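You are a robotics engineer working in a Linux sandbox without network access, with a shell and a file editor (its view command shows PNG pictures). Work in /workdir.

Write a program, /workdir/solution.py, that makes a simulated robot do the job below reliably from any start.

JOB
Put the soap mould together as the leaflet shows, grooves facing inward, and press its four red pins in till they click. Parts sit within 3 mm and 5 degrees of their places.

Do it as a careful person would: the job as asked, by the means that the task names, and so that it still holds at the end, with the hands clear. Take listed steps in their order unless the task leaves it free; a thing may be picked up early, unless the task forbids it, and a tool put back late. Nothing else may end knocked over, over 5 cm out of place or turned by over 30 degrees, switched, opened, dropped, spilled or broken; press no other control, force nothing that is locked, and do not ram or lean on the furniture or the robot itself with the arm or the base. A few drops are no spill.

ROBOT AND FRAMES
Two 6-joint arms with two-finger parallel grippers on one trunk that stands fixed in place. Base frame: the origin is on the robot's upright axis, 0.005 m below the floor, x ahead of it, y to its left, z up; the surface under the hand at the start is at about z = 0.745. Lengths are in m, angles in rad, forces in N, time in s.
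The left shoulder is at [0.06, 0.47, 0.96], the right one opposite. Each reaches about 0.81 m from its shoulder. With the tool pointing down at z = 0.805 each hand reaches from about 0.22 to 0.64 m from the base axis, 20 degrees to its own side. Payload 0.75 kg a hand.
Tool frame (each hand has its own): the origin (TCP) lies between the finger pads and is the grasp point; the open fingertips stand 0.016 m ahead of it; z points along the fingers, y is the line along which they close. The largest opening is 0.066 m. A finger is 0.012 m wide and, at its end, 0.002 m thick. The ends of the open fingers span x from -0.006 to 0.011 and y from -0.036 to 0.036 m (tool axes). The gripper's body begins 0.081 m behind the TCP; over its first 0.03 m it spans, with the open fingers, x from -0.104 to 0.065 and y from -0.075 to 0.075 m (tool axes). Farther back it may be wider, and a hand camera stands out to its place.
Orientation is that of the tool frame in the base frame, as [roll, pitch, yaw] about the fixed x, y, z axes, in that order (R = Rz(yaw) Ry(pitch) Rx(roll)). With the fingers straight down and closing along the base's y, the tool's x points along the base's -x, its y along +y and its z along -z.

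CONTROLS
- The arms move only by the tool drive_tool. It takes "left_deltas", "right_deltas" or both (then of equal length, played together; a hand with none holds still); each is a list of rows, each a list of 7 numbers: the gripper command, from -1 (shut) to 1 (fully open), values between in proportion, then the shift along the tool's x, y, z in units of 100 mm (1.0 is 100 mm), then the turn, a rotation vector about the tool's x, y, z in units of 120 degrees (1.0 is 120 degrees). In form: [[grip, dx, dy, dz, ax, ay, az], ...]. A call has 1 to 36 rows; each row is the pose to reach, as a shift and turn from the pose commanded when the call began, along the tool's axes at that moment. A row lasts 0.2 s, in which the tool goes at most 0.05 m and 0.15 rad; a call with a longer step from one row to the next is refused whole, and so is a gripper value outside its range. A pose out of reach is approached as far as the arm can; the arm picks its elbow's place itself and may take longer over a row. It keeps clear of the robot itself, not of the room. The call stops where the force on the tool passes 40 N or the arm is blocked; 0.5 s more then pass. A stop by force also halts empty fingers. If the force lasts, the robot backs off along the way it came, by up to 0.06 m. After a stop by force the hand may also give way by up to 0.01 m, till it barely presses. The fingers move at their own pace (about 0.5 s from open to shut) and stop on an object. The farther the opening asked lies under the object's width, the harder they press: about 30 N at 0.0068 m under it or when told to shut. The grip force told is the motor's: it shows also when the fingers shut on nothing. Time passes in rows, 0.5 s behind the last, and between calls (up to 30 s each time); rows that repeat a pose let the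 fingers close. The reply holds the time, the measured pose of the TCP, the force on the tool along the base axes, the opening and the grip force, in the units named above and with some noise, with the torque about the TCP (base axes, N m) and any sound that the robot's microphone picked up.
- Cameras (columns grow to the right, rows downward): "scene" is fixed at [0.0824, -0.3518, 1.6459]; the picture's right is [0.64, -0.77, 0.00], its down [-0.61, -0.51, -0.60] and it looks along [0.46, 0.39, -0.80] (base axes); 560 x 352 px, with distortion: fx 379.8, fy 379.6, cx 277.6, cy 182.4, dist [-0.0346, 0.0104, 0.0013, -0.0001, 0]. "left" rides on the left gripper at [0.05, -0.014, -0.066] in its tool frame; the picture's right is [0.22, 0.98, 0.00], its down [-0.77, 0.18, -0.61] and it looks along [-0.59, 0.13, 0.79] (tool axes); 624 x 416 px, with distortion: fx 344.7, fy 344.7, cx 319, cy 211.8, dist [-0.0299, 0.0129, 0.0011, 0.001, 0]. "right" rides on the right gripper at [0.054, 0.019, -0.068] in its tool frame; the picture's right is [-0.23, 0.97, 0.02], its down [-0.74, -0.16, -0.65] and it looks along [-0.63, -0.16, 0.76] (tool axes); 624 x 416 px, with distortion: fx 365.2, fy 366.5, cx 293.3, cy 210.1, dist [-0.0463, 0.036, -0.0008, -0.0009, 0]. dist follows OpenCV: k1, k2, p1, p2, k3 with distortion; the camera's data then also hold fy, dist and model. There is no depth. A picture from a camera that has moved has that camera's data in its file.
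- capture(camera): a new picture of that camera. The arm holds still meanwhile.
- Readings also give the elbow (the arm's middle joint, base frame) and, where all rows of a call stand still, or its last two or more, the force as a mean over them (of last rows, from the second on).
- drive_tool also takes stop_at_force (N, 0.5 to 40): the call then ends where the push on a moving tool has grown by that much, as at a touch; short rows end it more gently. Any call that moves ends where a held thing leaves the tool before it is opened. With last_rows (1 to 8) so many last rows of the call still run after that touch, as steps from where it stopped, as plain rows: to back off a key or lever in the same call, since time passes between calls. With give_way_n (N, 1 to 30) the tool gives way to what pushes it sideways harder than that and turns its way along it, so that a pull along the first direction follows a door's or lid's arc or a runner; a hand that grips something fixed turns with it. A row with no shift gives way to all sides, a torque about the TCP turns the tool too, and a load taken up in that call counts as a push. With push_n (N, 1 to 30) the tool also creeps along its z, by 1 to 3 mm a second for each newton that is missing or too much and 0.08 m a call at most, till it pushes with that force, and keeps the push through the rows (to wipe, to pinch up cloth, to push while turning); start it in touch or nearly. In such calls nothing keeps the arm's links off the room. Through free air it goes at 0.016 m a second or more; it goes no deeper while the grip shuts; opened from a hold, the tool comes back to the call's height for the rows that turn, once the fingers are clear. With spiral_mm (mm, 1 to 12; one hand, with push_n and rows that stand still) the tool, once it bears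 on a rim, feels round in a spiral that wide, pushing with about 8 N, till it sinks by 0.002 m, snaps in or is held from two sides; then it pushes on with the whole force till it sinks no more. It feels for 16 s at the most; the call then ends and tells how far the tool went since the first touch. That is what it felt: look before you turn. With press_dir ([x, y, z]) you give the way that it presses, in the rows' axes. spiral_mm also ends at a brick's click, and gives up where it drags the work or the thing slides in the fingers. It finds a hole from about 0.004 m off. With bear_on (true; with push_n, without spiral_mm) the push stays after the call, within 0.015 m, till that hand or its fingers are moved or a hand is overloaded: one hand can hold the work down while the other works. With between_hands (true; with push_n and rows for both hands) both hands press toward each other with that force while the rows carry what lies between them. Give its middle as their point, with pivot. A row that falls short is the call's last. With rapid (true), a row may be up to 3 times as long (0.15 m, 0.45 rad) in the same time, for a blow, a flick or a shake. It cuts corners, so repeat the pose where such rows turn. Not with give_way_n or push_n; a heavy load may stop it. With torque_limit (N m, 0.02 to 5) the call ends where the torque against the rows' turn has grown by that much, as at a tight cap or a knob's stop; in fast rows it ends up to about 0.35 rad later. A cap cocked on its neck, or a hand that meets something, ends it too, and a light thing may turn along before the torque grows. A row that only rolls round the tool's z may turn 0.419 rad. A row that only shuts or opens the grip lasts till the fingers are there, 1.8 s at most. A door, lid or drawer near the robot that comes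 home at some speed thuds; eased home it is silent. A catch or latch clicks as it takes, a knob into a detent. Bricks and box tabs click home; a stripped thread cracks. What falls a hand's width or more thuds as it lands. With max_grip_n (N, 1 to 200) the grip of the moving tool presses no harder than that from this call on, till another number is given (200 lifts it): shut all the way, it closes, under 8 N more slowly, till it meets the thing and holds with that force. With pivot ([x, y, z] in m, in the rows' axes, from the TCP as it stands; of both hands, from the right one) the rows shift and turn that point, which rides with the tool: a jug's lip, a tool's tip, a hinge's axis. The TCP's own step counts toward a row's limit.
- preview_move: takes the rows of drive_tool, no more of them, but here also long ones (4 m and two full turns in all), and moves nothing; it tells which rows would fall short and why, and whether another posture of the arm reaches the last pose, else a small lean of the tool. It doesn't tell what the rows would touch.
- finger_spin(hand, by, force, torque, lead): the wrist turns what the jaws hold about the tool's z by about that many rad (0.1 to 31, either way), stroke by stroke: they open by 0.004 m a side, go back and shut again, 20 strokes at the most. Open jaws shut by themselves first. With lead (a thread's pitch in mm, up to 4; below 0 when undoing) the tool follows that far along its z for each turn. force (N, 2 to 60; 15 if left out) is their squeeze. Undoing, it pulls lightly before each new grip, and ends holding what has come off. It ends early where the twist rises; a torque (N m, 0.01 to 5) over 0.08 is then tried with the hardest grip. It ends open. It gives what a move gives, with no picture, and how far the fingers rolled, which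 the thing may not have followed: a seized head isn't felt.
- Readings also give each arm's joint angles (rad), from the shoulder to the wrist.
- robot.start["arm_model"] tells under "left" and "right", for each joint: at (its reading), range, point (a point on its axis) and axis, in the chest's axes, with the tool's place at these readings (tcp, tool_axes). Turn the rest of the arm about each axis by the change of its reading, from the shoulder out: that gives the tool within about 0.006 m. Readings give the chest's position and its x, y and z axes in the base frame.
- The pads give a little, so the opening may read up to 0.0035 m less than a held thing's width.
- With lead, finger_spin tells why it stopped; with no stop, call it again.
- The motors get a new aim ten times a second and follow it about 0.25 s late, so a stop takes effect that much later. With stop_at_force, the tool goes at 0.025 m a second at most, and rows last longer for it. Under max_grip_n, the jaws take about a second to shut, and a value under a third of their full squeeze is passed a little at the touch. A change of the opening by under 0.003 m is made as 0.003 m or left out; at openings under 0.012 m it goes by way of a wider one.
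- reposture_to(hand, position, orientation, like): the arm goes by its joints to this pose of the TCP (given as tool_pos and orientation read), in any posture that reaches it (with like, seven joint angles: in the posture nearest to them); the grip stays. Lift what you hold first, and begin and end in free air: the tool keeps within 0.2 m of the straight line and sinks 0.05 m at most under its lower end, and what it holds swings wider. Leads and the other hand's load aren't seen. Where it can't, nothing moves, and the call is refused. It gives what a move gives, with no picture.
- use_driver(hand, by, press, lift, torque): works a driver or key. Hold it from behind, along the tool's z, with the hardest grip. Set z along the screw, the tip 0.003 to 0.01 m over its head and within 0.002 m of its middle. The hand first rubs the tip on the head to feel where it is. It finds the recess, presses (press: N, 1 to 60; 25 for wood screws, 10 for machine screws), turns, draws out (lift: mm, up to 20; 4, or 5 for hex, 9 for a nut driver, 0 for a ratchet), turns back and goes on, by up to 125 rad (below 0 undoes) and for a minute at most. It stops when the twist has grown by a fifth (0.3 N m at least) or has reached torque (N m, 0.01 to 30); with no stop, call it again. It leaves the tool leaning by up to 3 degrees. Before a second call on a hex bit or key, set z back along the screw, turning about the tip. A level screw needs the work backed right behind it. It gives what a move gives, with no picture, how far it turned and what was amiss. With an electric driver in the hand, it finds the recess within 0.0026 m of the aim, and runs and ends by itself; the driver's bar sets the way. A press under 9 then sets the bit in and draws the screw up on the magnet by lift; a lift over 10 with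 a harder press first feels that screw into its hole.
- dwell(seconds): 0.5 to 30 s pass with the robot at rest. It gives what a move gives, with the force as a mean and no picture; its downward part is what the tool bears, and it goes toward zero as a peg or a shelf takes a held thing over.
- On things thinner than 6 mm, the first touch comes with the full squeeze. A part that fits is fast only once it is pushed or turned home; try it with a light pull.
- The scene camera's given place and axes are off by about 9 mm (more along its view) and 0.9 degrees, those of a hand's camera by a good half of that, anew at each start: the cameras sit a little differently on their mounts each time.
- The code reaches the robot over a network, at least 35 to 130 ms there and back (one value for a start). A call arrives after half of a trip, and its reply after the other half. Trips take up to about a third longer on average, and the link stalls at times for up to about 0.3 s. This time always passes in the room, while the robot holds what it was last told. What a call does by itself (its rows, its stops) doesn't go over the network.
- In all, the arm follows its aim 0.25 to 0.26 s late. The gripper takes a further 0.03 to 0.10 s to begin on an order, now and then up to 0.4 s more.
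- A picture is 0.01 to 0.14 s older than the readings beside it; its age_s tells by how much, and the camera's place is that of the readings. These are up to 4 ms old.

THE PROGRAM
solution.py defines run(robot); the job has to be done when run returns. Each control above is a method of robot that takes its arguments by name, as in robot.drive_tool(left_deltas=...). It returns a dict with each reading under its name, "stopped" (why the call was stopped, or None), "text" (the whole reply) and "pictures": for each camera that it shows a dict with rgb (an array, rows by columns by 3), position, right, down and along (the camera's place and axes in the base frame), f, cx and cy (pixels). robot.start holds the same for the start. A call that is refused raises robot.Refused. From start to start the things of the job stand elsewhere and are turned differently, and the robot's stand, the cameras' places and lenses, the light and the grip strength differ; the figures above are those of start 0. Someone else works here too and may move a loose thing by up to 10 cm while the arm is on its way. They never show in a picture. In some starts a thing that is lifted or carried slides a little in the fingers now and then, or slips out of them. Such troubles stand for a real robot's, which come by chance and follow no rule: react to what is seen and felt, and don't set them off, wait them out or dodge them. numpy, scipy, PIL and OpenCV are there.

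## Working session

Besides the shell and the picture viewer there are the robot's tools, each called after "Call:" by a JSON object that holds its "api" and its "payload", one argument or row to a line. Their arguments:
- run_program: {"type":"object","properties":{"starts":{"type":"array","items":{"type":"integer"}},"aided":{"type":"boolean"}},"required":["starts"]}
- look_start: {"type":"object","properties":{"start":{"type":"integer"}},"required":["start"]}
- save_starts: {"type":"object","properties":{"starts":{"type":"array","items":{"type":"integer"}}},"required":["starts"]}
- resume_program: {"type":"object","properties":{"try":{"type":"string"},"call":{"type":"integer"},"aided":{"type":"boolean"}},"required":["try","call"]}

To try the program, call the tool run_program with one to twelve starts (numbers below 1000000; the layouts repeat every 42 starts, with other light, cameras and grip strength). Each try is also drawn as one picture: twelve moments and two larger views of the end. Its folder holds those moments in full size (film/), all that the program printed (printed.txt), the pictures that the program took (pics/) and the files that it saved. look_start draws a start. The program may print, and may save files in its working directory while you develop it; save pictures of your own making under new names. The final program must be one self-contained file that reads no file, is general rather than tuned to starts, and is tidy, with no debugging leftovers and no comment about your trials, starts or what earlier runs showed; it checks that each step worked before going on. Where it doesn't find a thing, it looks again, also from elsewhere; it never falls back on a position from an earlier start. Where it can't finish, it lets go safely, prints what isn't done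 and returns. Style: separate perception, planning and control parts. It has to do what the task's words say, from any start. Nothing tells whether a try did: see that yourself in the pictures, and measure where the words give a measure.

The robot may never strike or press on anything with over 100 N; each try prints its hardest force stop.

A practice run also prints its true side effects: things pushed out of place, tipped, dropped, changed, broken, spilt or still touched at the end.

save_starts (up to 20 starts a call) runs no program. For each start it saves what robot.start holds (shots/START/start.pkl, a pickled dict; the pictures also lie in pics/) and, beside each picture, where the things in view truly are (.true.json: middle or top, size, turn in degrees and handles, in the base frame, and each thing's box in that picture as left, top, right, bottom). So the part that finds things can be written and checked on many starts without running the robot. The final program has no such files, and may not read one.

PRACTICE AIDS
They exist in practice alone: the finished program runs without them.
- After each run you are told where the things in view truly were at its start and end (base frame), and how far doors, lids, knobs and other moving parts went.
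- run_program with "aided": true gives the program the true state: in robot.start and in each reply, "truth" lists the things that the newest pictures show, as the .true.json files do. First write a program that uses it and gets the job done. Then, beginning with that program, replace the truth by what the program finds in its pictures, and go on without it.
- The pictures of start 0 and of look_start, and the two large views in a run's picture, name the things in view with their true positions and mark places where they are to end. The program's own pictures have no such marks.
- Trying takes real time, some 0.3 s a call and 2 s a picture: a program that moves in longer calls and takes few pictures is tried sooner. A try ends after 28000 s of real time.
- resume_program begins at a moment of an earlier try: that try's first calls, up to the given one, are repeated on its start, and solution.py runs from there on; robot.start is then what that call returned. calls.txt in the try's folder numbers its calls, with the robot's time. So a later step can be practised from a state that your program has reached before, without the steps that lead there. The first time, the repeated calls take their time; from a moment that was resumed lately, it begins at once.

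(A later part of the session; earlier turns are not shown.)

View /workdir/tmp/a.png

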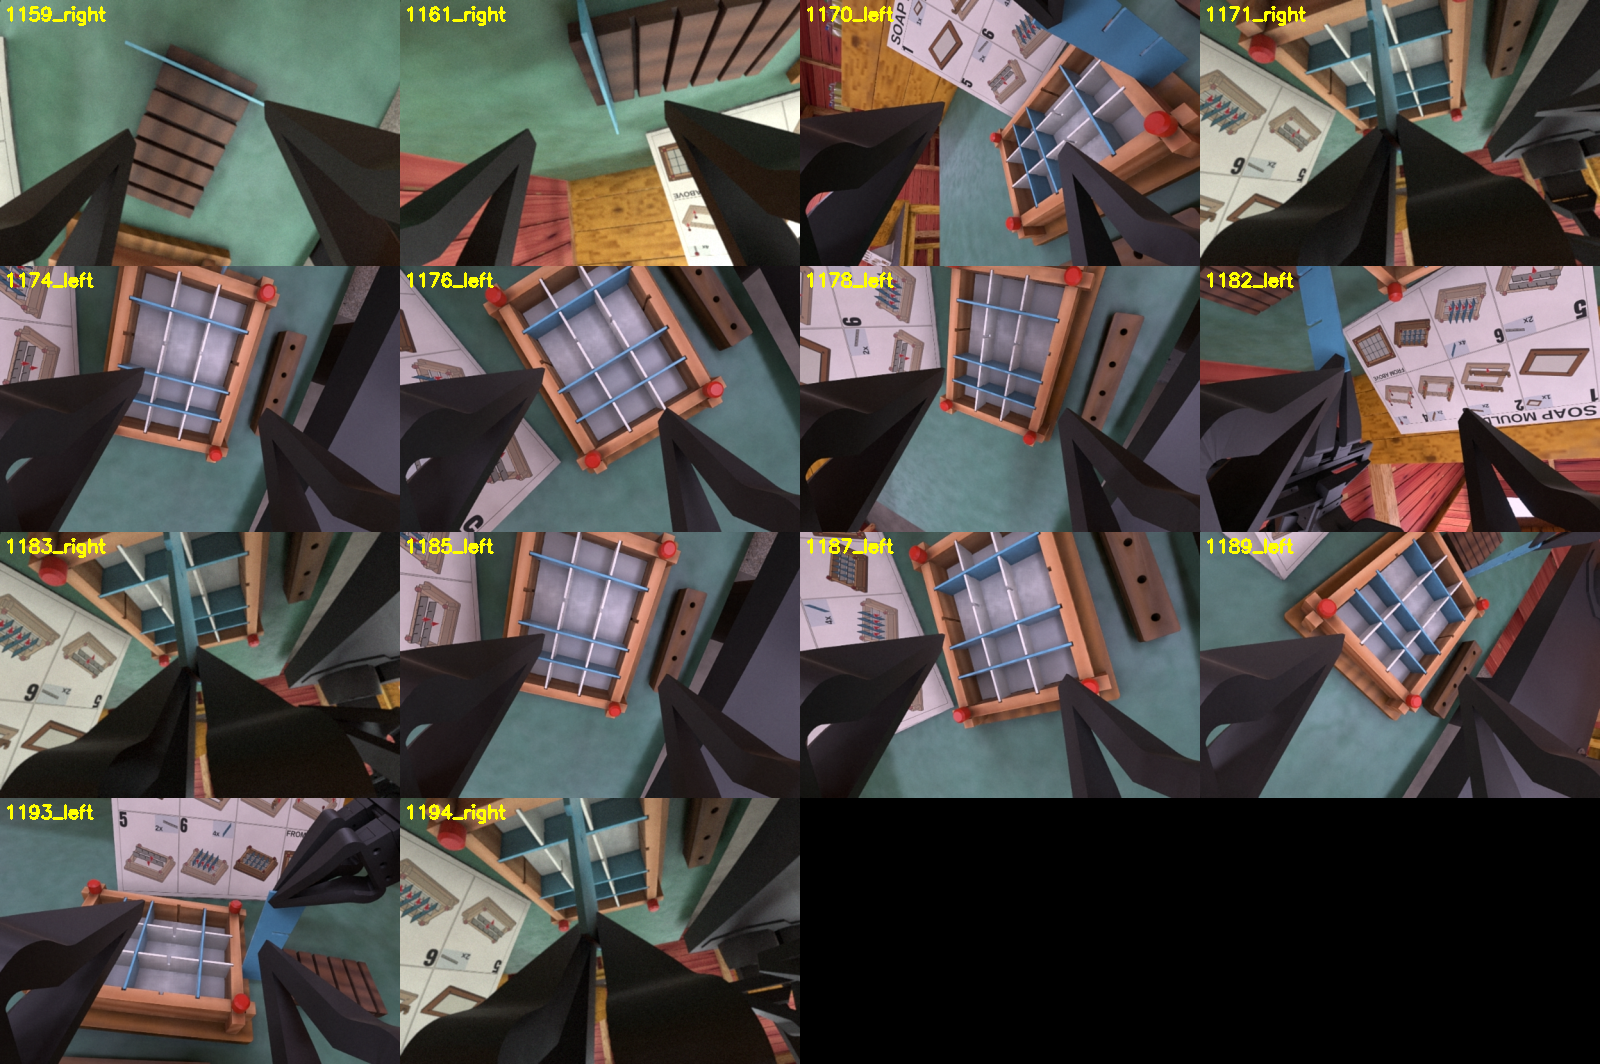

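```bash
cd /workdir && df -h . | tail -1 && ls src && wc -l src/* && cat src/f_*
```

```text
/dev/vda        252G   48G   34G  59% /
a_geometry.py
b_robot.py
c_parts.py
d_vision.py
e_finding.py
f_tracking.py
g_planning.py
h_routes.py
i_driver.py
j_skills.py
k_job.py
   118 src/a_geometry.py
   135 src/b_robot.py
   377 src/c_parts.py
   313 src/d_vision.py
   438 src/e_finding.py
   218 src/f_tracking.py
   183 src/g_planning.py
   590 src/h_routes.py
   236 src/i_driver.py
   450 src/j_skills.py
   196 src/k_job.py
  3254 total
# ==================================================================================================
# Perception: keeping track of the loose parts, the mould and the hands' loads
# ==================================================================================================

POOR, FAIR, GOOD = 0.3, 0.36, 0.45  # qualities of a fit


def hold_basis(tool, part):
    """Turns twists about the fingertips, along the tool's axes, into twists of a held part."""
    axes, lever = tool[:3, :3], part.pose[:3, 3] - apply(tool, [0, 0, 0.01])
    return np.block([[axes, np.cross(axes.T, lever).T], [np.zeros((3, 3)), axes]])


def hold_spread(tool, part, looseness=1.0):
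    """How unsure a held part's pose is: mostly along the pads, and a little by the arm's readings."""
    basis = hold_basis(tool, part) * looseness * [0.003, 0.0005, 0.003, 0.02, 0.06, 0.012]
    return basis @ basis.T + spread(0.3 * MM, 0.0015)


def pad_twists(tool, part, along, deep, pitch):
    """Twists of a part between the pads: all combinations of some steps along x and z and round y."""
    return grid(along, [0], deep, [0], pitch, [0]) @ hold_basis(tool, part).T


def cocking_twists(part):
    """Twists of a bar that is gripped from edge to edge, and so may have rolled between the pads."""
    steps = grid(span(0.003, 0.001), span(0.002, 0.001), span(0.003, 0.001), span(0.3, 0.02), [0], [0])
    steps[:, 1] += steps[:, 3] * part.size[2] / 2
    return steps @ np.kron(np.eye(2), part.pose[:3, :3].T)


def slide_along(views, bench, part, covariance):
    """Moves a bar to where it fits best along its length, which its long edges alone don't tell."""
    pose, finds = part.pose, []
    twists = np.outer(span(0.009, 0.001), np.r_[pose[:3, 0], 0, 0, 0])
    for slide in span(0.045, 0.015):
        part.pose = pose @ shift(slide)
        quality = try_pose(views, [part], bench.parts, covariance, twists)
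        finds.append((quality - abs(slide) - 0.04 * bool(slide), part.pose))
    part.pose = max(finds, key=lambda find: find[0])[1]
    note("  slide", np.array([q for q, _ in finds]) * 100, length(part.pose[:3, 3] - pose[:3, 3]) / MM)  #DBG


def centred(hold):
    """A pin's hold, set right so that the pin lies midway between the pads and parallel to them."""
    head = hold @ shift(z=HEAD_MIDDLE * MM)
    twist = np.r_[0, -head[1, 3], 0, np.cross([0, head[1, 2], 0], head[:3, 2])]
    return nudge(head, twist) @ shift(z=-HEAD_MIDDLE * MM)


def swing_pin(views, bench, pin, tool):
    """Swings a held pin's point round its head to where both edges of the shaft show."""
    axis, closing = pin.pose[:3, 2], tool[:3, 1]
    swings = grid(span(0.16, 0.008), span(0.048, 0.008)) @ [closing, np.cross(axis, closing)]
    twists = np.c_[np.cross(axis, swings) * HEAD_MIDDLE * MM, swings]
    try_pose(views, [pin], bench.parts, hold_spread(tool, pin), twists)


def find_load(views, bench, arm, carried=False):
    """Searches for how the load lies between the fingers, first where it was, then ever more widely."""
    part, tool = arm.load, arm.tool()
    if part.kind == "pin":
        arm.hold = centred(arm.hold)
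        part.pose = tool @ arm.hold

    def attempt(x, z, pitch):
        part.pose = tool @ shift(x, 0, z + 0.01) @ turn("y", pitch) @ shift(z=-0.01) @ arm.hold
        twists = pad_twists(tool, part, span(0.007, 0.001), span(0.007, 0.001), span(0.09, 0.01))
        return try_pose(views, [part], bench.parts, hold_spread(tool, part), twists), part.pose

    cocked = cocking_twists(part) if arm.opening > 0.03 else None
    quality, pose = try_pose(views, [part], bench.parts, hold_spread(tool, part), cocked), part.pose
    first = quality  #DBG
    slips = grid(span(0.024 * carried, 0.012), span(0.012 * carried, 0.012), span(0.48, 0.16))
    for slip in slips[np.argsort(length(slips * [1, 1, 0.06]))]:
        if quality > GOOD and slip[:2 if part.kind == "pin" else 3].any():  # a pin's head fits at any slant
            continue
        found = attempt(*slip)
        if found[0] > (max(quality, POOR) + 0.06 if slip.any() else quality + 0.04):
            quality, pose = found
    note(" load", first, quality, offset(inverse(tool) @ pose @ inverse(arm.hold), np.eye(4)) * 1e3, arm.opening / MM)  #DBG
    if quality > POOR:
        part.pose = pose
        if part.kind == "pin":
            swing_pin(views, bench, part, tool)
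        elif carried:
            slide_along(views, bench, part, hold_spread(tool, part))
        arm.hold = inverse(tool) @ part.pose
    part.pose = tool @ arm.hold
    return quality > POOR


def follow(views, bench, parts, reach=0.008):
    """Looks for some resting parts near where they were; leaves them there if the fit is poor."""
    before = parts[0].pose
    lean = slot_lean(parts[0]) * (len(parts) == 1)
    along, across, yaw = span(reach, reach / 6), span(reach, reach / 8), span(6 * reach, reach)
    twists = sliding_twists(before, along, across, yaw, lean)
    quality = try_pose(views, parts, bench.parts, part_spread(parts[0]), twists)
    note("  follow", parts[0].kind, len(parts), quality, offset(parts[0].pose, before) * 1e3)  #DBG
    if quality < POOR:
        move_together(parts, before)
    return quality > POOR


def belied(views, bench, parts):
    """Whether some parts should show well in the views, but don't."""
    found, expected = Fit(trace_all(views, parts, bench.parts, 4), None).evidence(width=2.0)
    return expected > 40 and found < POOR * expected


def track_part(views, bench, part):
    """Fits a loose part and its neighbours anew; tells whether it is still about where it was."""
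    others, before = [other for other in bench.loose if other is not part], part.middle
    for holder in others:
        if holder.kind == "holder" and part.gap_to(holder) < -0.002:
            follow(views, bench, [part] + [other for other in others if other.gap_to(holder) < -0.002])
    for other in others:
        if part.gap_to(other) < 0.04:
            follow(views, bench, [other], 0.003)
    found = follow(views, bench, [part])
    if found and part.kind != "pin":
        slide_along(views, bench, part, part_spread(part))
    keep("part", views, part, bench.parts)  #DBG
    return found and length(part.middle - before) < 0.02


def find_seated(views, bench, part, least=FAIR):
    """Tells whether a part is at its seat, and finds how it lies there: maybe some way up, or askew."""
    if part.kind == "pin":
        ways = shift(z=np.arange(0, 0.05, 0.008))
    else:
        first, second = grid(*[[0] + [height * MM for height, _ in GATES[part.kind]]] * 2).T
        ways = shift(z=(first + second) / 2) @ turn("y", (first - second) / part.size[0])
    if part.kind == "short wall":  # down in its laps, it may have slid outward with the long walls
        first, second = grid(*[(0, -0.006, -0.012)] * 2)[1:].T
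        ways = np.r_[ways, shift(y=(first + second) / 2) @ turn("z", (first - second) / part.size[0])]
    twists = grid(span(0.003, 0.001), span(0.003, 0.001), span(0.004, 0.001), [0], [0], [0])
    views, before, finds = closest_views(views, part, 4) or views, part.pose, []
    covariance = flat_spread(1 * MM, 0.01, 2 * MM, 0.015)
    for part.pose in (before, *bench.seat_pose(part.kind, part.seat) @ ways):
        quality = try_pose(views, [part], bench.parts, covariance, twists)
        finds.append((quality - (0.1 if part.checked else 0.04) * bool(finds), part.pose))
    quality, part.pose = max(finds, key=lambda find: find[0])
    note("  seated", part.kind, part.seat, np.array([q for q, _ in finds]) * 100)  #DBG
    if quality < least * (0.58 if part.kind == "long divider" else 1):  # white on white
        part.pose = before
        return False
    fit(views, bench.parts, [([part], covariance)], [other for other in bench.mould if other is not part])
    return True


def review_mould(views, bench):
    """Checks the parts in the mould, and looks for any more in the seats whose turn it is."""
    for part in bench.mould[:0:-1]:
        if find_seated(views, bench, part):
            bench.judge(part)
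        elif not part.checked or belied(views, bench, [part]):
            bench.parts.remove(part)
    for kind, index in bench.open_seats:
        part = Part(kind, bench.seat_pose(kind, index), bench.base.scale, index)
        vacant = all((other.kind, other.seat) != (kind, index) for other in bench.parts)
        if vacant and (kind, index) in bench.due_seats and find_seated(views, bench, part, GOOD):
            doubles = [other for other in bench.parts if other.kind == kind and part.gap_to(other) < 0]
            if all(other in bench.loose for other in doubles):
                bench.parts = [other for other in bench.parts if other not in doubles] + [part]
                bench.judge(part)


def find_mould(views, bench):
    """Finds the mould anew, wherever it may have been moved; tells whether that worked."""
    mould, rough, finds = bench.mould, find_base(views, bench.table), []
    for pose in [bench.base.pose] + ([rough.pose] if rough else []):
        move_together(mould, pose)
        twists = sliding_twists(pose, span(0.016, 0.002), span(0.016, 0.002), span(0.07, 0.01))
        finds.append((try_pose(views, mould, bench.parts, flat_spread(0.004, 0.02), twists), bench.base.pose))
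    quality, pose = max(finds, key=lambda find: find[0])
    move_together(mould, pose)
    note("mould", quality, pose[:3, 3] / MM, yaw_of(pose) / DEG)  #DBG
    return quality > POOR


def catch_up(views, bench, wall):
    """Follows an unpinned wall if it fits clearly better a little way off; gives how unsure its pose is."""
    before, slide = wall.pose, np.r_[wall.pose[:3, 0], 0, 0, 0] * MM
    play = flat_spread(0.3 * MM, 0.003) + np.outer(slide, slide)
    twists = sliding_twists(before, span(0.004, 0.001), span(0.003, 0.0005), span(0.024, 0.004))
    staying, wall.pose = try_pose(views, [wall], bench.parts, play), before
    if try_pose(views, [wall], bench.parts, play, twists) < staying + 0.07:
        wall.pose = before
    if belied(views, bench, [wall]):
        if not follow(views, bench, [wall]) or bench.is_free(wall) and not bench.sits(wall):
            raise Setback(f"a {wall.kind} has left its place")
    return play


def track_mould(views, bench, arm=None):
    """Fits the mould as a whole, then part by part together with an arm's load."""
    mould, pinned = bench.mould, sum(part.kind == "pin" and part.checked for part in bench.mould) > 1
    before = bench.base.pose  #DBG
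    for part in mould[1:]:
        if pinned and part.checked:
            part.pose = bench.seat_pose(part.kind, part.seat)
    if belied(views, bench, mould) and not follow(views, bench, mould):
        raise Setback("the mould is not where it was")
    fit(views, bench.parts, [(mould, flat_spread(0.4 * MM, 0.002))])
    groups = [([arm.load], hold_spread(arm.tool(), arm.load, 0.3))] if arm else []
    for part in mould[1:]:
        if not part.checked:
            groups.append(([part], spread(0.001, 0.01)))
        elif pinned or part.kind == "pin":
            groups.append(([part], flat_spread(0.15 * MM, 0.0015)))
        else:
            groups.append(([part], catch_up(views, bench, part)))
    fit(views, bench.parts, groups, [bench.base])
    note("  mould", offset(bench.base.pose, before)[[0, 1, 5]] * 1e3, *[bench.misses(p)[:2, :2] / MM for p in mould if "wall" in p.kind])  #DBG
    if arm:
        arm.hold = inverse(arm.tool()) @ arm.load.pose
```

```bash
cd /workdir && cat src/j_* src/k_*
```

```text
# ==================================================================================================
# Control: looking, picking and handing over
# ==================================================================================================

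PADS = shift(z=0.01)  # where a hand grips, from its TCP
TIP = (0, 0, FINGERTIP)
HAND_AIM = np.array([2, 1, 2, 55, 100, 40])  # tolerances for an open hand, in mm and mrad
GUIDED_AIM = np.array([0.35, 0.35, 0.9, 40, 25, 10])  # and for work among the parts of the mould


class Skills:
    def __init__(self, driver, bench):
        self.driver, self.bench = driver, bench

    def go(self, arm, posture):
        """Takes an arm to a posture through free air, sending the other one to rest if need be."""
        other = self.bench.other(arm)
        crowded = gap_between(arm.balls(posture, loaded=True), other.balls()) < ELBOW_ROOM
        way = plan_transit(self.bench, arm, posture)
        if (crowded or way is None) and not other.load:
            if (away := plan_transit(self.bench, other, other.rest)) is not None:
                self.driver.transit(other, away)
                way = plan_transit(self.bench, arm, posture)
        if way is None:
            raise Setback(f"the {arm.side} arm finds no free way")
        self.driver.transit(arm, way)

    def stand_by(self, arm, postures, part=None):
        """Takes the free hand to where it can watch a part while the other arm takes some postures."""
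        self.driver.jaws[arm] = arm.opening = FULL_OPENING
        self.go(arm, plan_watch(self.bench, arm, postures, part))
        arm.lookout = arm.camera()[:3, 3]

    def look(self, arm, target, distance, earlier=()):
        self.driver.jaws[arm] = arm.opening = FULL_OPENING
        self.go(arm, plan_look(self.bench, arm, target, distance, earlier))
        return self.driver.capture(arm)

    def reach(self, arm, goal, laxity):
        """Takes the open hand straight to a pose, to within some multiple of the usual tolerances."""
        ran, touching = self.driver.glide(arm, goal, stop_at_force=20), self.driver.push[arm] > 5
        if (touching or not ran) and length(offset(arm.tool(), goal)[:3]) > 0.004:
            raise Setback(f"the {arm.side} hand met something")
        self.driver.hem_in(arm, touching)
        self.driver.settle(arm, PADS, goal @ PADS, laxity * HAND_AIM, tries=3)
        if length(offset(arm.tool() @ PADS, goal @ PADS)[:3]) > 0.008:
            raise Setback(f"the {arm.side} hand fell short")

    def rise(self, arm, height=HOVER):
        """Lifts the hand straight up by a height, or as far as the arm reaches."""
        goals = shift(z=np.linspace(0, height, 13)) @ arm.tool()
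        self.driver.glide(arm, goals[np.cumprod(within_reach(arm, goals)).sum() - 1])

    def grip(self, arm, part, width):
        self.driver.set_jaws(arm, 0, rows=4)
        note(" grip", arm.opening / MM, width / MM, self.driver.reading[f"{arm.side}_gripper_force"])  #DBG
        if not max(width - 0.0055, EMPTY_OPENING) < arm.opening < width + 0.003:
            self.driver.set_jaws(arm, max(width, arm.opening) + 0.012)
            raise Setback(f"the {arm.side} hand missed the {part.kind}")
        arm.load, arm.hold, arm.failures = part, inverse(arm.tool()) @ part.pose, 0
        part.seat, part.checked = None, False

    def release(self, arm, room):
        arm.load = None
        self.driver.set_jaws(arm, min(arm.opening + room, FULL_OPENING), rows=3)
        self.driver.hem_in(arm, False)

    def take(self, arm, part, grasp):
        """Looks at a resting part twice, comes straight down on it and grips it."""
        driver, bench = self.driver, self.bench
        variant = pick_variants(part)[0][pick_costs(bench, arm, part, grasp[None]).argmin()]
        overview = self.look(arm, part.middle, 0.15 + 0.3 * part.size[0])
        if not track_part([overview], bench, part):
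            raise Setback(f"the {part.kind} is not where it was")
        hovers = arm.solve(shift(z=HOVER + np.arange(4) * 0.02) @ part.pose @ variant @ grasp.poses)
        self.go(arm, hovers[np.minimum(bench.clearance(*arm.balls(hovers)), 0.008).argmax()])
        close_up = driver.capture(arm)
        if not track_part([overview, close_up], bench, part) or belied([close_up], bench, [part]):
            raise Setback(f"the {part.kind} has been moved")
        goal = part.pose @ variant @ grasp.poses
        driver.jaws[arm] = pick_openings(bench, part, goal[None], grasp.widths[None])[0][0]
        goal = shift(z=max(bench.table - lowest_tip(goal, driver.jaws[arm]) - 0.5 * MM, 0)) @ goal
        self.reach(arm, shift(z=0.03) @ goal, 1.2)
        self.reach(arm, goal, 0.8)
        self.grip(arm, part, grasp.widths)
        arm.hold = arm.hold @ variant

    def pick(self, arm, part, grasp):
        """Lifts a part; a pin, which could roll off the table, is first taken away from the edge."""
        self.take(arm, part, grasp)
        top = arm.tool()[2, 3] + HOVER + 0.01
        if part.kind == "pin" and (way := plan_inward(self.bench, arm))[:2].any():
            goal = shift(*way) @ arm.tool()
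            self.rise(arm, way[2])
            self.driver.glide(arm, goal, LOADED_PACE)
        self.rise(arm, max(top - arm.tool()[2, 3], 0))

    def slide(self, arm, part, grasp, motion):
        """Moves a part along the table without lifting it."""
        self.take(arm, part, grasp)
        try:
            self.driver.glide(arm, shift(z=0.001) @ motion @ arm.tool())
        finally:
            self.release(arm, 0.012)
        self.rise(arm)

    def hand_over(self, giver, grasp):
        driver, bench = self.driver, self.bench
        taker, part = bench.other(giver), giver.load
        self.go(giver, giver.solve(plan_meeting(bench, giver, grasp) @ inverse(giver.hold)))
        self.stand_by(taker, [giver.joints])
        views = [driver.capture(taker), driver.capture(giver)]
        find_load(views, bench, giver, carried=True)
        self.go(taker, taker.solve(part.pose @ grasp.poses @ shift(z=-HOVER)))
        views.append(driver.capture(taker))
        found = find_load(views, bench, giver)
        keep("hold", views, part, bench.parts)  #DBG
        if not found:
            raise Setback(f"the {part.kind} cannot be made out in the {giver.side} hand")
        goal = part.pose @ grasp.poses
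        driver.jaws[taker] = grasp.widths + 0.014
        try:
            self.reach(taker, goal @ shift(z=-0.03), 2)
            self.reach(taker, goal, 0.8)
            self.grip(taker, part, grasp.widths)
            self.release(giver, 0.018)
        finally:
            idle = giver if taker.load else taker
            driver.glide(idle, plan_retreat(bench, idle), LOADED_PACE)

    def put_down(self, arm, goal):
        driver, part = self.driver, arm.load
        self.go(arm, arm.solve(shift(z=HOVER + 0.02) @ goal))
        for height in (0.02, *np.arange(0.012, -0.011, -0.003)):
            if not driver.glide(arm, shift(z=height) @ goal) or driver.push[arm] > 3:
                break
        self.release(arm, 0.02)
        part.pose = goal @ arm.hold
        self.rise(arm)

    def press_home(self, pin):
        """Bears down on a pin with the shut fingertips, harder and harder till it clicks."""
        driver, bench = self.driver, self.bench
        arm, goal = plan_press(bench, pin)
        edge = apply(inverse(goal), pin.top)
        driver.jaws[arm] = 0
        self.go(arm, arm.solve(shift(z=HOVER) @ goal))
        self.stand_by(bench.other(arm), [arm.joints, arm.solve(goal)], pin)
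        self.inspect(pin)
        if pin.checked:
            return
        goal = shift(*pin.top - apply(goal, edge)) @ goal
        self.reach(arm, shift(z=0.006) @ goal, 0.7)
        driver.hem_in(arm)
        clicks, force, home = driver.clicks, 2, pin.top[2] - bench.misses(pin)[0, 2]
        point = apply(arm.tool(), edge)
        while driver.clicks == clicks and force < 36 and point[2] > home - 0.004:
            ran = driver.press(arm, point, np.r_[pin.top[:2], point[2] - 0.002], force)
            before, point = point, apply(arm.tool(), edge)
            note(" press", force, driver.push[arm], (point - np.r_[pin.top[:2], home]) / MM, np.array(driver.reading[f"{arm.side}_ft_force"]))  #DBG
            sunk = before[2] - point[2]
            force = max(force + 3 * (sunk < 0.0015) - 3 * (sunk > 0.004), 2) if ran else np.inf
        if driver.clicks > clicks and force < 36:  # the catch takes a little short of home
            driver.press(arm, point, np.r_[pin.top[:2], point[2] - 0.002], force)
        pin.checked = driver.clicks > clicks or abs(point[2] - home) < 0.0035
        pin.pose = bench.seat_pose("pin", pin.seat) @ shift(z=0 if pin.checked else max(point[2] - home, 0))
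        driver.press(arm, point, point + [0, 0, 0.006], -3)
        self.rise(arm)

    def coax_home(self, wall):
        """Gives a short wall that rests in the notches, or a wall under it, a push so that it drops home."""
        driver, bench = self.driver, self.bench
        arm, touch, opening, part, step = plan_coax(bench, wall)
        contact, back = inverse(part.pose) @ touch, shift(*-STAND_OFF * unit(step))
        driver.jaws[arm] = opening
        self.go(arm, arm.solve(shift(z=HOVER) @ back @ touch))
        self.stand_by(bench.other(arm), [arm.joints, arm.solve(touch)], wall)
        self.inspect(wall)
        if wall.checked:
            return
        touch = part.pose @ contact
        self.reach(arm, shift(z=0.03) @ back @ touch, 1.5)
        self.reach(arm, shift(z=0.002) @ back @ touch, 1)
        goal = shift(*step) @ shift(z=-0.4 * length(step)) @ touch  # sinking, so as not to hold the wall up
        driver.hem_in(arm)
        driver.glide(arm, goal, CREEPING_PACE)
        lag = np.inf
        for _ in range(2):
            point = apply(arm.tool(), TIP)
            left = apply(goal, TIP) - point
            note(" pushed", -left @ unit(step) / MM, -left / MM, np.array(driver.reading[f"{arm.side}_ft_force"]))  #DBG
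            gain, lag = lag - left @ unit(step), left @ unit(step)
            if lag < 0.8 * MM or gain < 0.5 * MM:
                break
            driver.inch(arm, point, left, gauge(wall.pose, GUIDED_AIM))
        note(" pushed", (apply(arm.tool(), TIP) - apply(goal, TIP)) @ unit(step) / MM, np.array(driver.reading[f"{arm.side}_ft_force"]))  #DBG
        driver.glide(arm, back @ arm.tool())
        self.rise(arm)
        self.inspect(wall)
        if not wall.checked and len(wall.pushes) % 5 == 0:
            raise Setback("the short wall does not drop home")

    def inspect(self, part):
        """Measures where a part that has been let go in the mould has come to rest."""
        bench = self.bench
        views = [self.driver.capture(arm) for arm in bench.arms]
        found = find_seated(views, bench, part)
        keep("placed", views, part, bench.parts)  #DBG
        if found:
            track_mould(views, bench)
            bench.judge(part)
        if not found or part.seat is None:
            raise Setback(f"the {part.kind} does not sit in its place")

    def draw_base(self, arm, tool, hook, distance):
        """Hooks the shut fingers behind the liner and draws the base toward the robot."""
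        driver, base = self.driver, self.bench.base
        way, fingers = -base.pose[:3, 1], finger_points(0, np.linspace(FINGERTIP, 0, 17)).reshape(-1, 3)
        low = apply(inverse(base.pose) @ tool, fingers) - hook
        slack = low[low[:, 2] < LINER[2] * MM, 1].min()
        driver.jaws[arm] = 0
        self.go(arm, arm.solve(shift(z=HOVER) @ tool))
        self.reach(arm, shift(z=0.01) @ tool, 1.5)
        driver.glide(arm, shift(z=-0.004) @ tool)
        for aim in np.arange(0.004, slack + distance + 0.04, 0.004):
            ran = driver.drag(arm, shift(*aim * way) @ shift(z=-0.008) @ tool)
            moved = arm.tool()[:3, 3] - tool[:3, 3]
            note(" drag", aim / MM, moved @ base.pose[:3, :3] / MM, np.array(driver.reading[f"{arm.side}_ft_force"]))  #DBG
            if not ran or moved @ way > slack + distance - 0.003:
                break
        base.pose = drawn(base, hook, moved @ way - slack)
        self.rise(arm)


# ==================================================================================================
# Control: setting a part into its seat while the other hand's camera watches
# ==================================================================================================

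OVER, UNDER = 0.0022, 0.0028  # how far over a gate a part is centred, and how far under it is then sent
STEP_DOWN = 0.005  # so little that a part which is caught bears only a few newtons
FLOOR, LEDGE = (0.0, "base"), (LAP, "long wall")  # the seat and the notches' floor, taken as gates
HEAD_START = 0.005  # by which one end of a bar goes in before the other
LODGING = 5  # mm by which a short wall is set toward the robot, so that the notches guide and bear it
AIR_AIM = np.array([2, 2, 2, 15, 8, 3.5])  # tolerances for a bar in free air, in mm and mrad
PIN_AIM = np.array([2, 2, 2, 14, 14, 200])
SETTING_AIM = np.array([1.3, 1.5, 3.5])  # tolerances for the ends of a long wall as it is let go, in mm


class Fitting:
    """One hand's work of setting its load into a seat.

    The part is turned only in free air; among the other parts it is guided by pure shifts.
    """

    def __init__(self, skills, arm, index):
        self.skills, self.driver, self.bench = skills, skills.driver, skills.bench
        self.arm, self.part, self.index = arm, arm.load, index
        self.gates = GATES[self.part.kind][:1 if self.part.kind == "short wall" else None]
        self.catches = dict.fromkeys([*self.gates, FLOOR, LEDGE], 0)  # how often it was caught at each
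        self.seen = False  # whether the part has been made out since it was carried
        self.choose_variant(0)
        self.aim_at(self.gates[0])

    def choose_variant(self, reluctance):
        arm, variants = self.arm, seat_variants(self.part)[0]
        costs = place_costs(self.bench, arm, self.part, self.index, grasp_of(arm), 0.03)[:, 0]
        costs += reluctance * travel(arm.joints, arm.solve(self.seat @ variants @ inverse(arm.hold)))
        if not np.isfinite(costs.min()):
            raise Setback(f"the {self.part.kind} has slid too far in the fingers")
        self.variant = variants[costs.argmin()]

    def aim_at(self, gate):
        """Aims at a gate: clear of the liner, and elsewhere a little otherwise after each catch."""
        count = self.catches[gate]
        radius = np.sqrt(count) if self.part.kind == "pin" else 0.15 * count
        spiral = radius * np.array([np.cos(2.4 * count), np.sin(2.4 * count)])
        self.aside = MM * np.array([0, -0.7 - 0.5 * min(count, 4)] if gate[1] == "base" else spiral)
        if self.part.kind == "short wall":
            sideways = -0.6 if gate == LEDGE else 0.35 * (-1) ** count * ((count % 7 + 1) // 2)
            self.aside = MM * np.array([-LODGING * SEATS["short wall"][self.index][1, 0], sideways])
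< truncated lines 281-333 >
...np.subtract(*self.leads()[0]))

    def line_up(self):
        """Turns the part to suit its seat while it sinks through free air, the joints' play taken up."""
        arm, driver = self.arm, self.driver
        driver.hem_in(arm, False)
        for laxity in (1, 1.3, 1.8):
            tilt, tolerances = self.slant(), laxity * (PIN_AIM if self.part.kind == "pin" else AIR_AIM)
            for height in (0.036, 0.024):
                driver.glide(arm, self.goal(height, tilt) @ inverse(arm.hold))
            if not self.watch():
                raise Setback(f"the {self.part.kind} cannot be made out in the {arm.side} hand")
            for height in np.linspace(self.heights().min() - 0.003, 0.008, 5):
                if driver.settle(arm, arm.hold, self.goal(height, self.slant()), tolerances, tries=1):
                    return

    def guide(self, height, leading=slice(None), force=2, trims=4):
        """Shifts the part till its leading points are a height over the gate, or under it, or it bears."""
        def wanted():
            ways = self.leads()[1][leading]
            return np.r_[ways.mean(0)[:2], height + (ways[:, 2].min() if height < 0 else ways[:, 2].max())]

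        for extra in range(-int(abs(wanted()[2]) / STEP_DOWN), trims + 1):
            point, way, extra = self.leads()[0][leading].mean(0), wanted(), max(extra, 0)
            centred = length(way[:2]) < (0.4 + 0.06 * extra) * MM
            if way[2] > -1 * MM if height < 0 else centred and abs(way[2]) < 1.5 * MM:
                break
            way[2] = np.clip(way[2] - 0.6 * MM * extra * (height < 0), -STEP_DOWN, 2 * STEP_DOWN)
            engaged = self.gate != self.gates[0] or self.heights().min() + way[2] < 1.5 * MM
            self.driver.hem_in(self.arm, engaged)
            self.driver.inch(self.arm, point, way, gauge(self.seat, GUIDED_AIM))
            note("  guide", height / MM, -self.leads()[1] @ self.seat[:3, :3] / MM, self.driver.push[self.arm])  #DBG
            lag = self.leads()[0][leading, 2].mean() - point[2] - way[2]
            if lag > 1.5 * MM and self.driver.push[self.arm] > force:
                break

    def thread(self, gate):
        """Takes the part through a gate, its lower end first; tells whether the way down is open."""
        first = gate == self.gates[0]
        self.aim_at(gate)
        for _ in range(4):
            pending, heights = self.pending(), self.heights()
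            if not pending.any():
                break
            leading = pending & ((heights < heights[pending].min() + 0.0025) | (gate[1] == "base"))
            if not 0.8 * MM < heights[leading].min() < 0.006:
                self.guide(0.005, leading, trims=0)
                self.watch()
            self.guide(OVER, leading, trims=7)
            for depth in (UNDER, 1.6 * UNDER):  # farther, if it is too near the gate to tell
                self.guide(-min(depth, self.level), leading, force=2 if first and pending.all() else 3.5)
                self.watch()
                if not -2 * MM < self.heights()[leading].max() < -0.6 * MM:
                    break
            if self.pending()[leading].any():
                note("CAUGHT", self.part.kind, self.index, self.gate[0], leading, self.pending())  #DBG
                self.catches[gate] += 1
                if first and self.pending().all() or abs(self.part.pose[2, 0]) > 0.07:
                    return False
            self.aim_at(gate)
        note("THROUGH", self.part.kind, self.index, self.gate[0], self.pending(), "attempt", self.catches[gate])  #DBG
        return not self.pending().any()

    def go_in(self):
        for attempt in range(7):
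            self.line_up()
            if all(self.thread(gate) for gate in self.gates):
                self.set_down()
                if self.part.kind != "long wall" or self.stands_square(1 + attempt / 4):
                    return
            self.aim_at(self.gates[0])
            self.guide(0.005, trims=0)
        raise Setback(f"the {self.part.kind} does not go in")

    def set_down(self):
        if self.part.kind == "pin":  # it would jam if it were held all the way
            return self.guide(0.012 - self.level)
        if self.part.kind == "short wall":  # it finds its laps best by its own weight
            self.aim_at(LEDGE)
            return self.guide(OVER, trims=1)
        self.aim_at(FLOOR)
        if self.part.kind != "long wall":
            self.aside = np.zeros(2)
            return self.guide(-0.1 * MM, force=5)
        for inward in (0.15 * MM, 0.8 * MM):  # till an end lies against the liner
            self.aside = np.array([0, inward])
            self.guide(0)
            self.watch()
            gaps = self.leads()[1] @ self.seat[:3, 1] - inward
            if gaps.min() < 0 or gaps.max() < 0.8 * MM:
                break

    def stands_square(self, laxity):
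        """Whether a long wall that has been set down is near enough its place to be let go."""
        ways = self.leads()[1] @ self.seat[:3, :3] - np.r_[self.aside, 0]
        note(" square", laxity, -ways / MM)  #DBG
        return (np.abs(ways) < laxity * SETTING_AIM * MM).all()

    def let_go(self):
        part = self.part
        self.skills.release(self.arm, 0.026 if part.kind == "long wall" else 0.014)
        part.pose, part.seat = part.pose @ inverse(self.variant), self.index
        self.skills.rise(self.arm)

    def perform(self):
        self.approach()
        checkpoint(self.skills.job, "over")  #DBG
        try:
            self.go_in()
        except Setback:
            self.aim_at(self.gates[0])
            if not self.pending().any():  # to lift it now could carry other parts along
                self.let_go()
            raise
        self.let_go()
        if self.part.kind != "pin":
            self.driver.set_jaws(self.arm, FULL_OPENING, rows=1)
            self.skills.inspect(self.part)
# ==================================================================================================
# The job
# ==================================================================================================

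NOMINAL_TABLE = 0.745
MOST_STEPS, MOST_SETBACKS = 150, 8  # in all, and in a row
MISHAPS = Setback, ValueError, LookupError, cv2.error  # the latter from a fit with nothing to go on
SURVEYS = (((0.28, 0.02), (0.34, 0.24), (0.56, 0.22), (0.47, 0.35), (0.6, 0.44), (0.38, 0.46)),
           ((0.36, 0.08), (0.22, 0.16), (0.26, 0.38), (0.5, 0.56), (0.7, 0.5), (0.68, 0.3), (0.45, 0.2)))


class Job:
    def __init__(self, robot):
        self.driver = Driver(robot)
        self.bench = Bench(self.driver.arms, NOMINAL_TABLE)
        self.skills = Skills(self.driver, self.bench)
        self.skills.job = self  #DBG
        self.router = None
        self.agenda = [self.get_bearings, self.take_stock, self.draw_base_near]  # to do before going on
        self.reviewed = False  # whether the mould has been looked over since it was last touched

    def locate_base(self):
        bench, views = self.bench, [self.driver.capture()]
        for arm in bench.arms:
            self.skills.go(arm, arm.rest)
        base = None if bench.setbacks else find_base(views + [self.driver.capture()], bench.table)
        for x, y in np.roll([(0.46, 0.06), (0.46, -0.06), (0.46, 0.2), (0.46, -0.2), (0.36, 0.01)],
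                            -bench.setbacks, 0):
            if base is None:
                arm = bench.arms[int(y < 0)]
                base = find_base([self.skills.look(arm, np.array([x, y, bench.table]), 0.42)], bench.table)
                self.skills.go(arm, arm.rest)
        if base is None:
            raise Setback("the mould's base is not to be seen")
        bench.base = base

    def get_bearings(self):
        """Finds the base, and calibrates both arms on it."""
        bench, views = self.bench, []
        for arm in bench.arms:
            arm.set_errors(0 * arm.errors)
        self.locate_base()
        for arm in bench.arms:
            for posture in plan_calibration(bench, arm, 11):
                self.skills.go(arm, posture)
                views.append(self.driver.capture(arm))
            self.skills.go(arm, arm.rest)
        views = calibrate(bench.arms, bench.base, views)
        if min(sum(view.arm is arm for view in views) for arm in bench.arms) < 8 - bench.setbacks:
            raise Setback("the pictures of the base disagree")
        for arm in bench.arms:
            arm.tint = find_tint([view for view in views if view.arm is arm], bench.base)
        keep("calibrated", views, bench)  #DBG
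        bench.table, bench.homes["base"] = bench.base.pose[2, 3], Part("base", bench.base.pose, 1)
        bench.parts = [bench.base, find_leaflet(views + [self.driver.capture()], bench)]

    def look_at_mould(self, count=2):
        """Finds the mould anew in at least so many views, and gives them."""
        bench, views = self.bench, []
        for distance, arm in itertools.product((0.3, 0.36, 0.44), bench.arms):
            if not arm.load:
                views.append(self.skills.look(arm, bench.base.middle, distance, views))
                if len(views) >= count and find_mould(views, bench):
                    return views
        raise Setback("the mould is not to be found")

    def take_stock(self, views=()):
        """Looks over the table for the loose things, and again from elsewhere if any are lacking."""
        bench, views = self.bench, list(views)
        for targets in SURVEYS:
            for arm, sign in zip(bench.arms, (1, -1)):
                for target in np.c_[np.multiply(targets, [1, sign]), [bench.table] * len(targets)]:
                    if not len(bench.outline) or bench.inset(target) > -0.03:
                        views.append(self.skills.look(arm, target, 0.35))
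                self.skills.go(arm, arm.rest)
            keep("stock", views, bench)  #DBG
            bench.outline = find_outline(views, bench)
            bench.fence = find_fence(bench.outline)
            find_stock(views, bench)
            note("STOCK", len(bench.parts), [kind for kind in SEATS if lacking(bench, kind)])  #DBG
            sure = all(part.quality > GOOD for part in bench.loose)
            if sure and not any(lacking(bench, kind) for kind in (*SEATS, "block")):
                break

    def draw_base_near(self):
        for _ in range(3):
            if plan := plan_draw(self.bench):
                self.skills.draw_base(*plan)
                self.look_at_mould()

    def review(self):
        views = self.look_at_mould(4)
        keep("review", views, self.bench)  #DBG
        review_mould(views, self.bench)
        self.reviewed = True

    def recover(self):
        """Gets the hands clear after a setback, and looks at things anew."""
        bench = self.bench
        self.get_clear()
        views = self.look_at_mould()
        if any(arm.load for arm in bench.arms):
            review_mould(views, bench)
        else:
            self.take_stock(views)

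    def get_clear(self):
        bench = self.bench
        for arm in bench.arms:
            if arm.load and arm.opening < EMPTY_OPENING:
                bench.parts.remove(arm.load)
                arm.load = None
        for arm in bench.arms:
            if bench.clearance(*arm.balls(loaded=True)) < ELBOW_ROOM / 2:
                self.skills.rise(arm)

    def advance(self):
        """Takes the next step toward filling one of the seats whose turn it is."""
        bench, skills, self.reviewed = self.bench, self.skills, False
        kinds, indices = zip(*bench.due_seats)
        for arm in bench.arms:
            if arm.load and arm.load.kind != kinds[0]:
                return skills.put_down(arm, plan_lay_aside(bench, arm))
        if not any(arm.load for arm in bench.arms):
            if plan := plan_clearing(bench, kinds[0]):
                return skills.pick(*plan)
            for part in bench.mould[1:]:
                if not part.checked:
                    return skills.press_home(part) if part.kind == "pin" else skills.coax_home(part)
            if kinds[0] == "pin" and (plan := plan_slide(bench)):
                return skills.slide(*plan)
        if not self.router or self.router.sample.kind != kinds[0]:
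            self.router = Router(bench, kinds[0])
        step = self.router.next_step(indices)
        note("ROUTE", harness.rdesc(step))  #DBG
        if step.action == "pick":
            skills.pick(step.arm, step.part, step.target)
        elif step.action == "hand over":
            skills.hand_over(step.arm, step.target)
        elif step.action == "put down":
            skills.put_down(step.arm, step.target)
        else:
            Fitting(skills, step.arm, step.target).perform()

    def work(self):
        bench, fewest = self.bench, len(self.bench.open_seats)
        for _ in range(MOST_STEPS):
            if 14 - len(bench.open_seats) >= harness.STOP: return  #DBG
            if bench.setbacks >= MOST_SETBACKS or self.reviewed and not bench.open_seats:
                break
            try:
                if self.agenda:
                    self.agenda[0]()
                    self.agenda.pop(0)
                elif bench.open_seats:
                    self.advance()
                else:
                    self.review()
                checkpoint(self, f"step{14 - len(bench.open_seats)}")  #DBG
            except MISHAPS as setback:
                if not isinstance(setback, Setback): note("CRASH", harness.traceback.format_exc())  #DBG
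                print(f"Setback: {setback}.")
                note("SETBACK", setback)  #DBG
                bench.setbacks += 1
                for arm in bench.arms:
                    arm.failures += 1
                if bench.parts and self.recover not in self.agenda:
                    self.agenda.insert(0, self.recover)
                checkpoint(self, "setback")  #DBG
            if len(bench.open_seats) < fewest:
                bench.setbacks, fewest = 0, len(bench.open_seats)
        self.finish()

    def finish(self):
        """Lays down what is still held, takes the hands away and tells how the job stands."""
        bench = self.bench
        for arm in bench.arms * 3:
            with suppress(*MISHAPS):
                self.get_clear()
                if arm.load:
                    self.skills.put_down(arm, plan_lay_aside(bench, arm))
        for arm in bench.arms:
            with suppress(*MISHAPS):
                self.skills.go(arm, arm.rest)
        undone = [kind for kind, _ in bench.open_seats]
        undone += [part.kind for part in bench.parts if part.checked and not bench.sits(part)]
        for kind in SEATS:
            if kind in undone:
                print(f"Not done: {undone.count(kind)} of the {kind}s are not in place.")
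        if not undone:
            print("The mould is put together and its pins are pressed home.")
        note("FINISH", undone)  #DBG


def run(robot):
    Job(robot).work()
```

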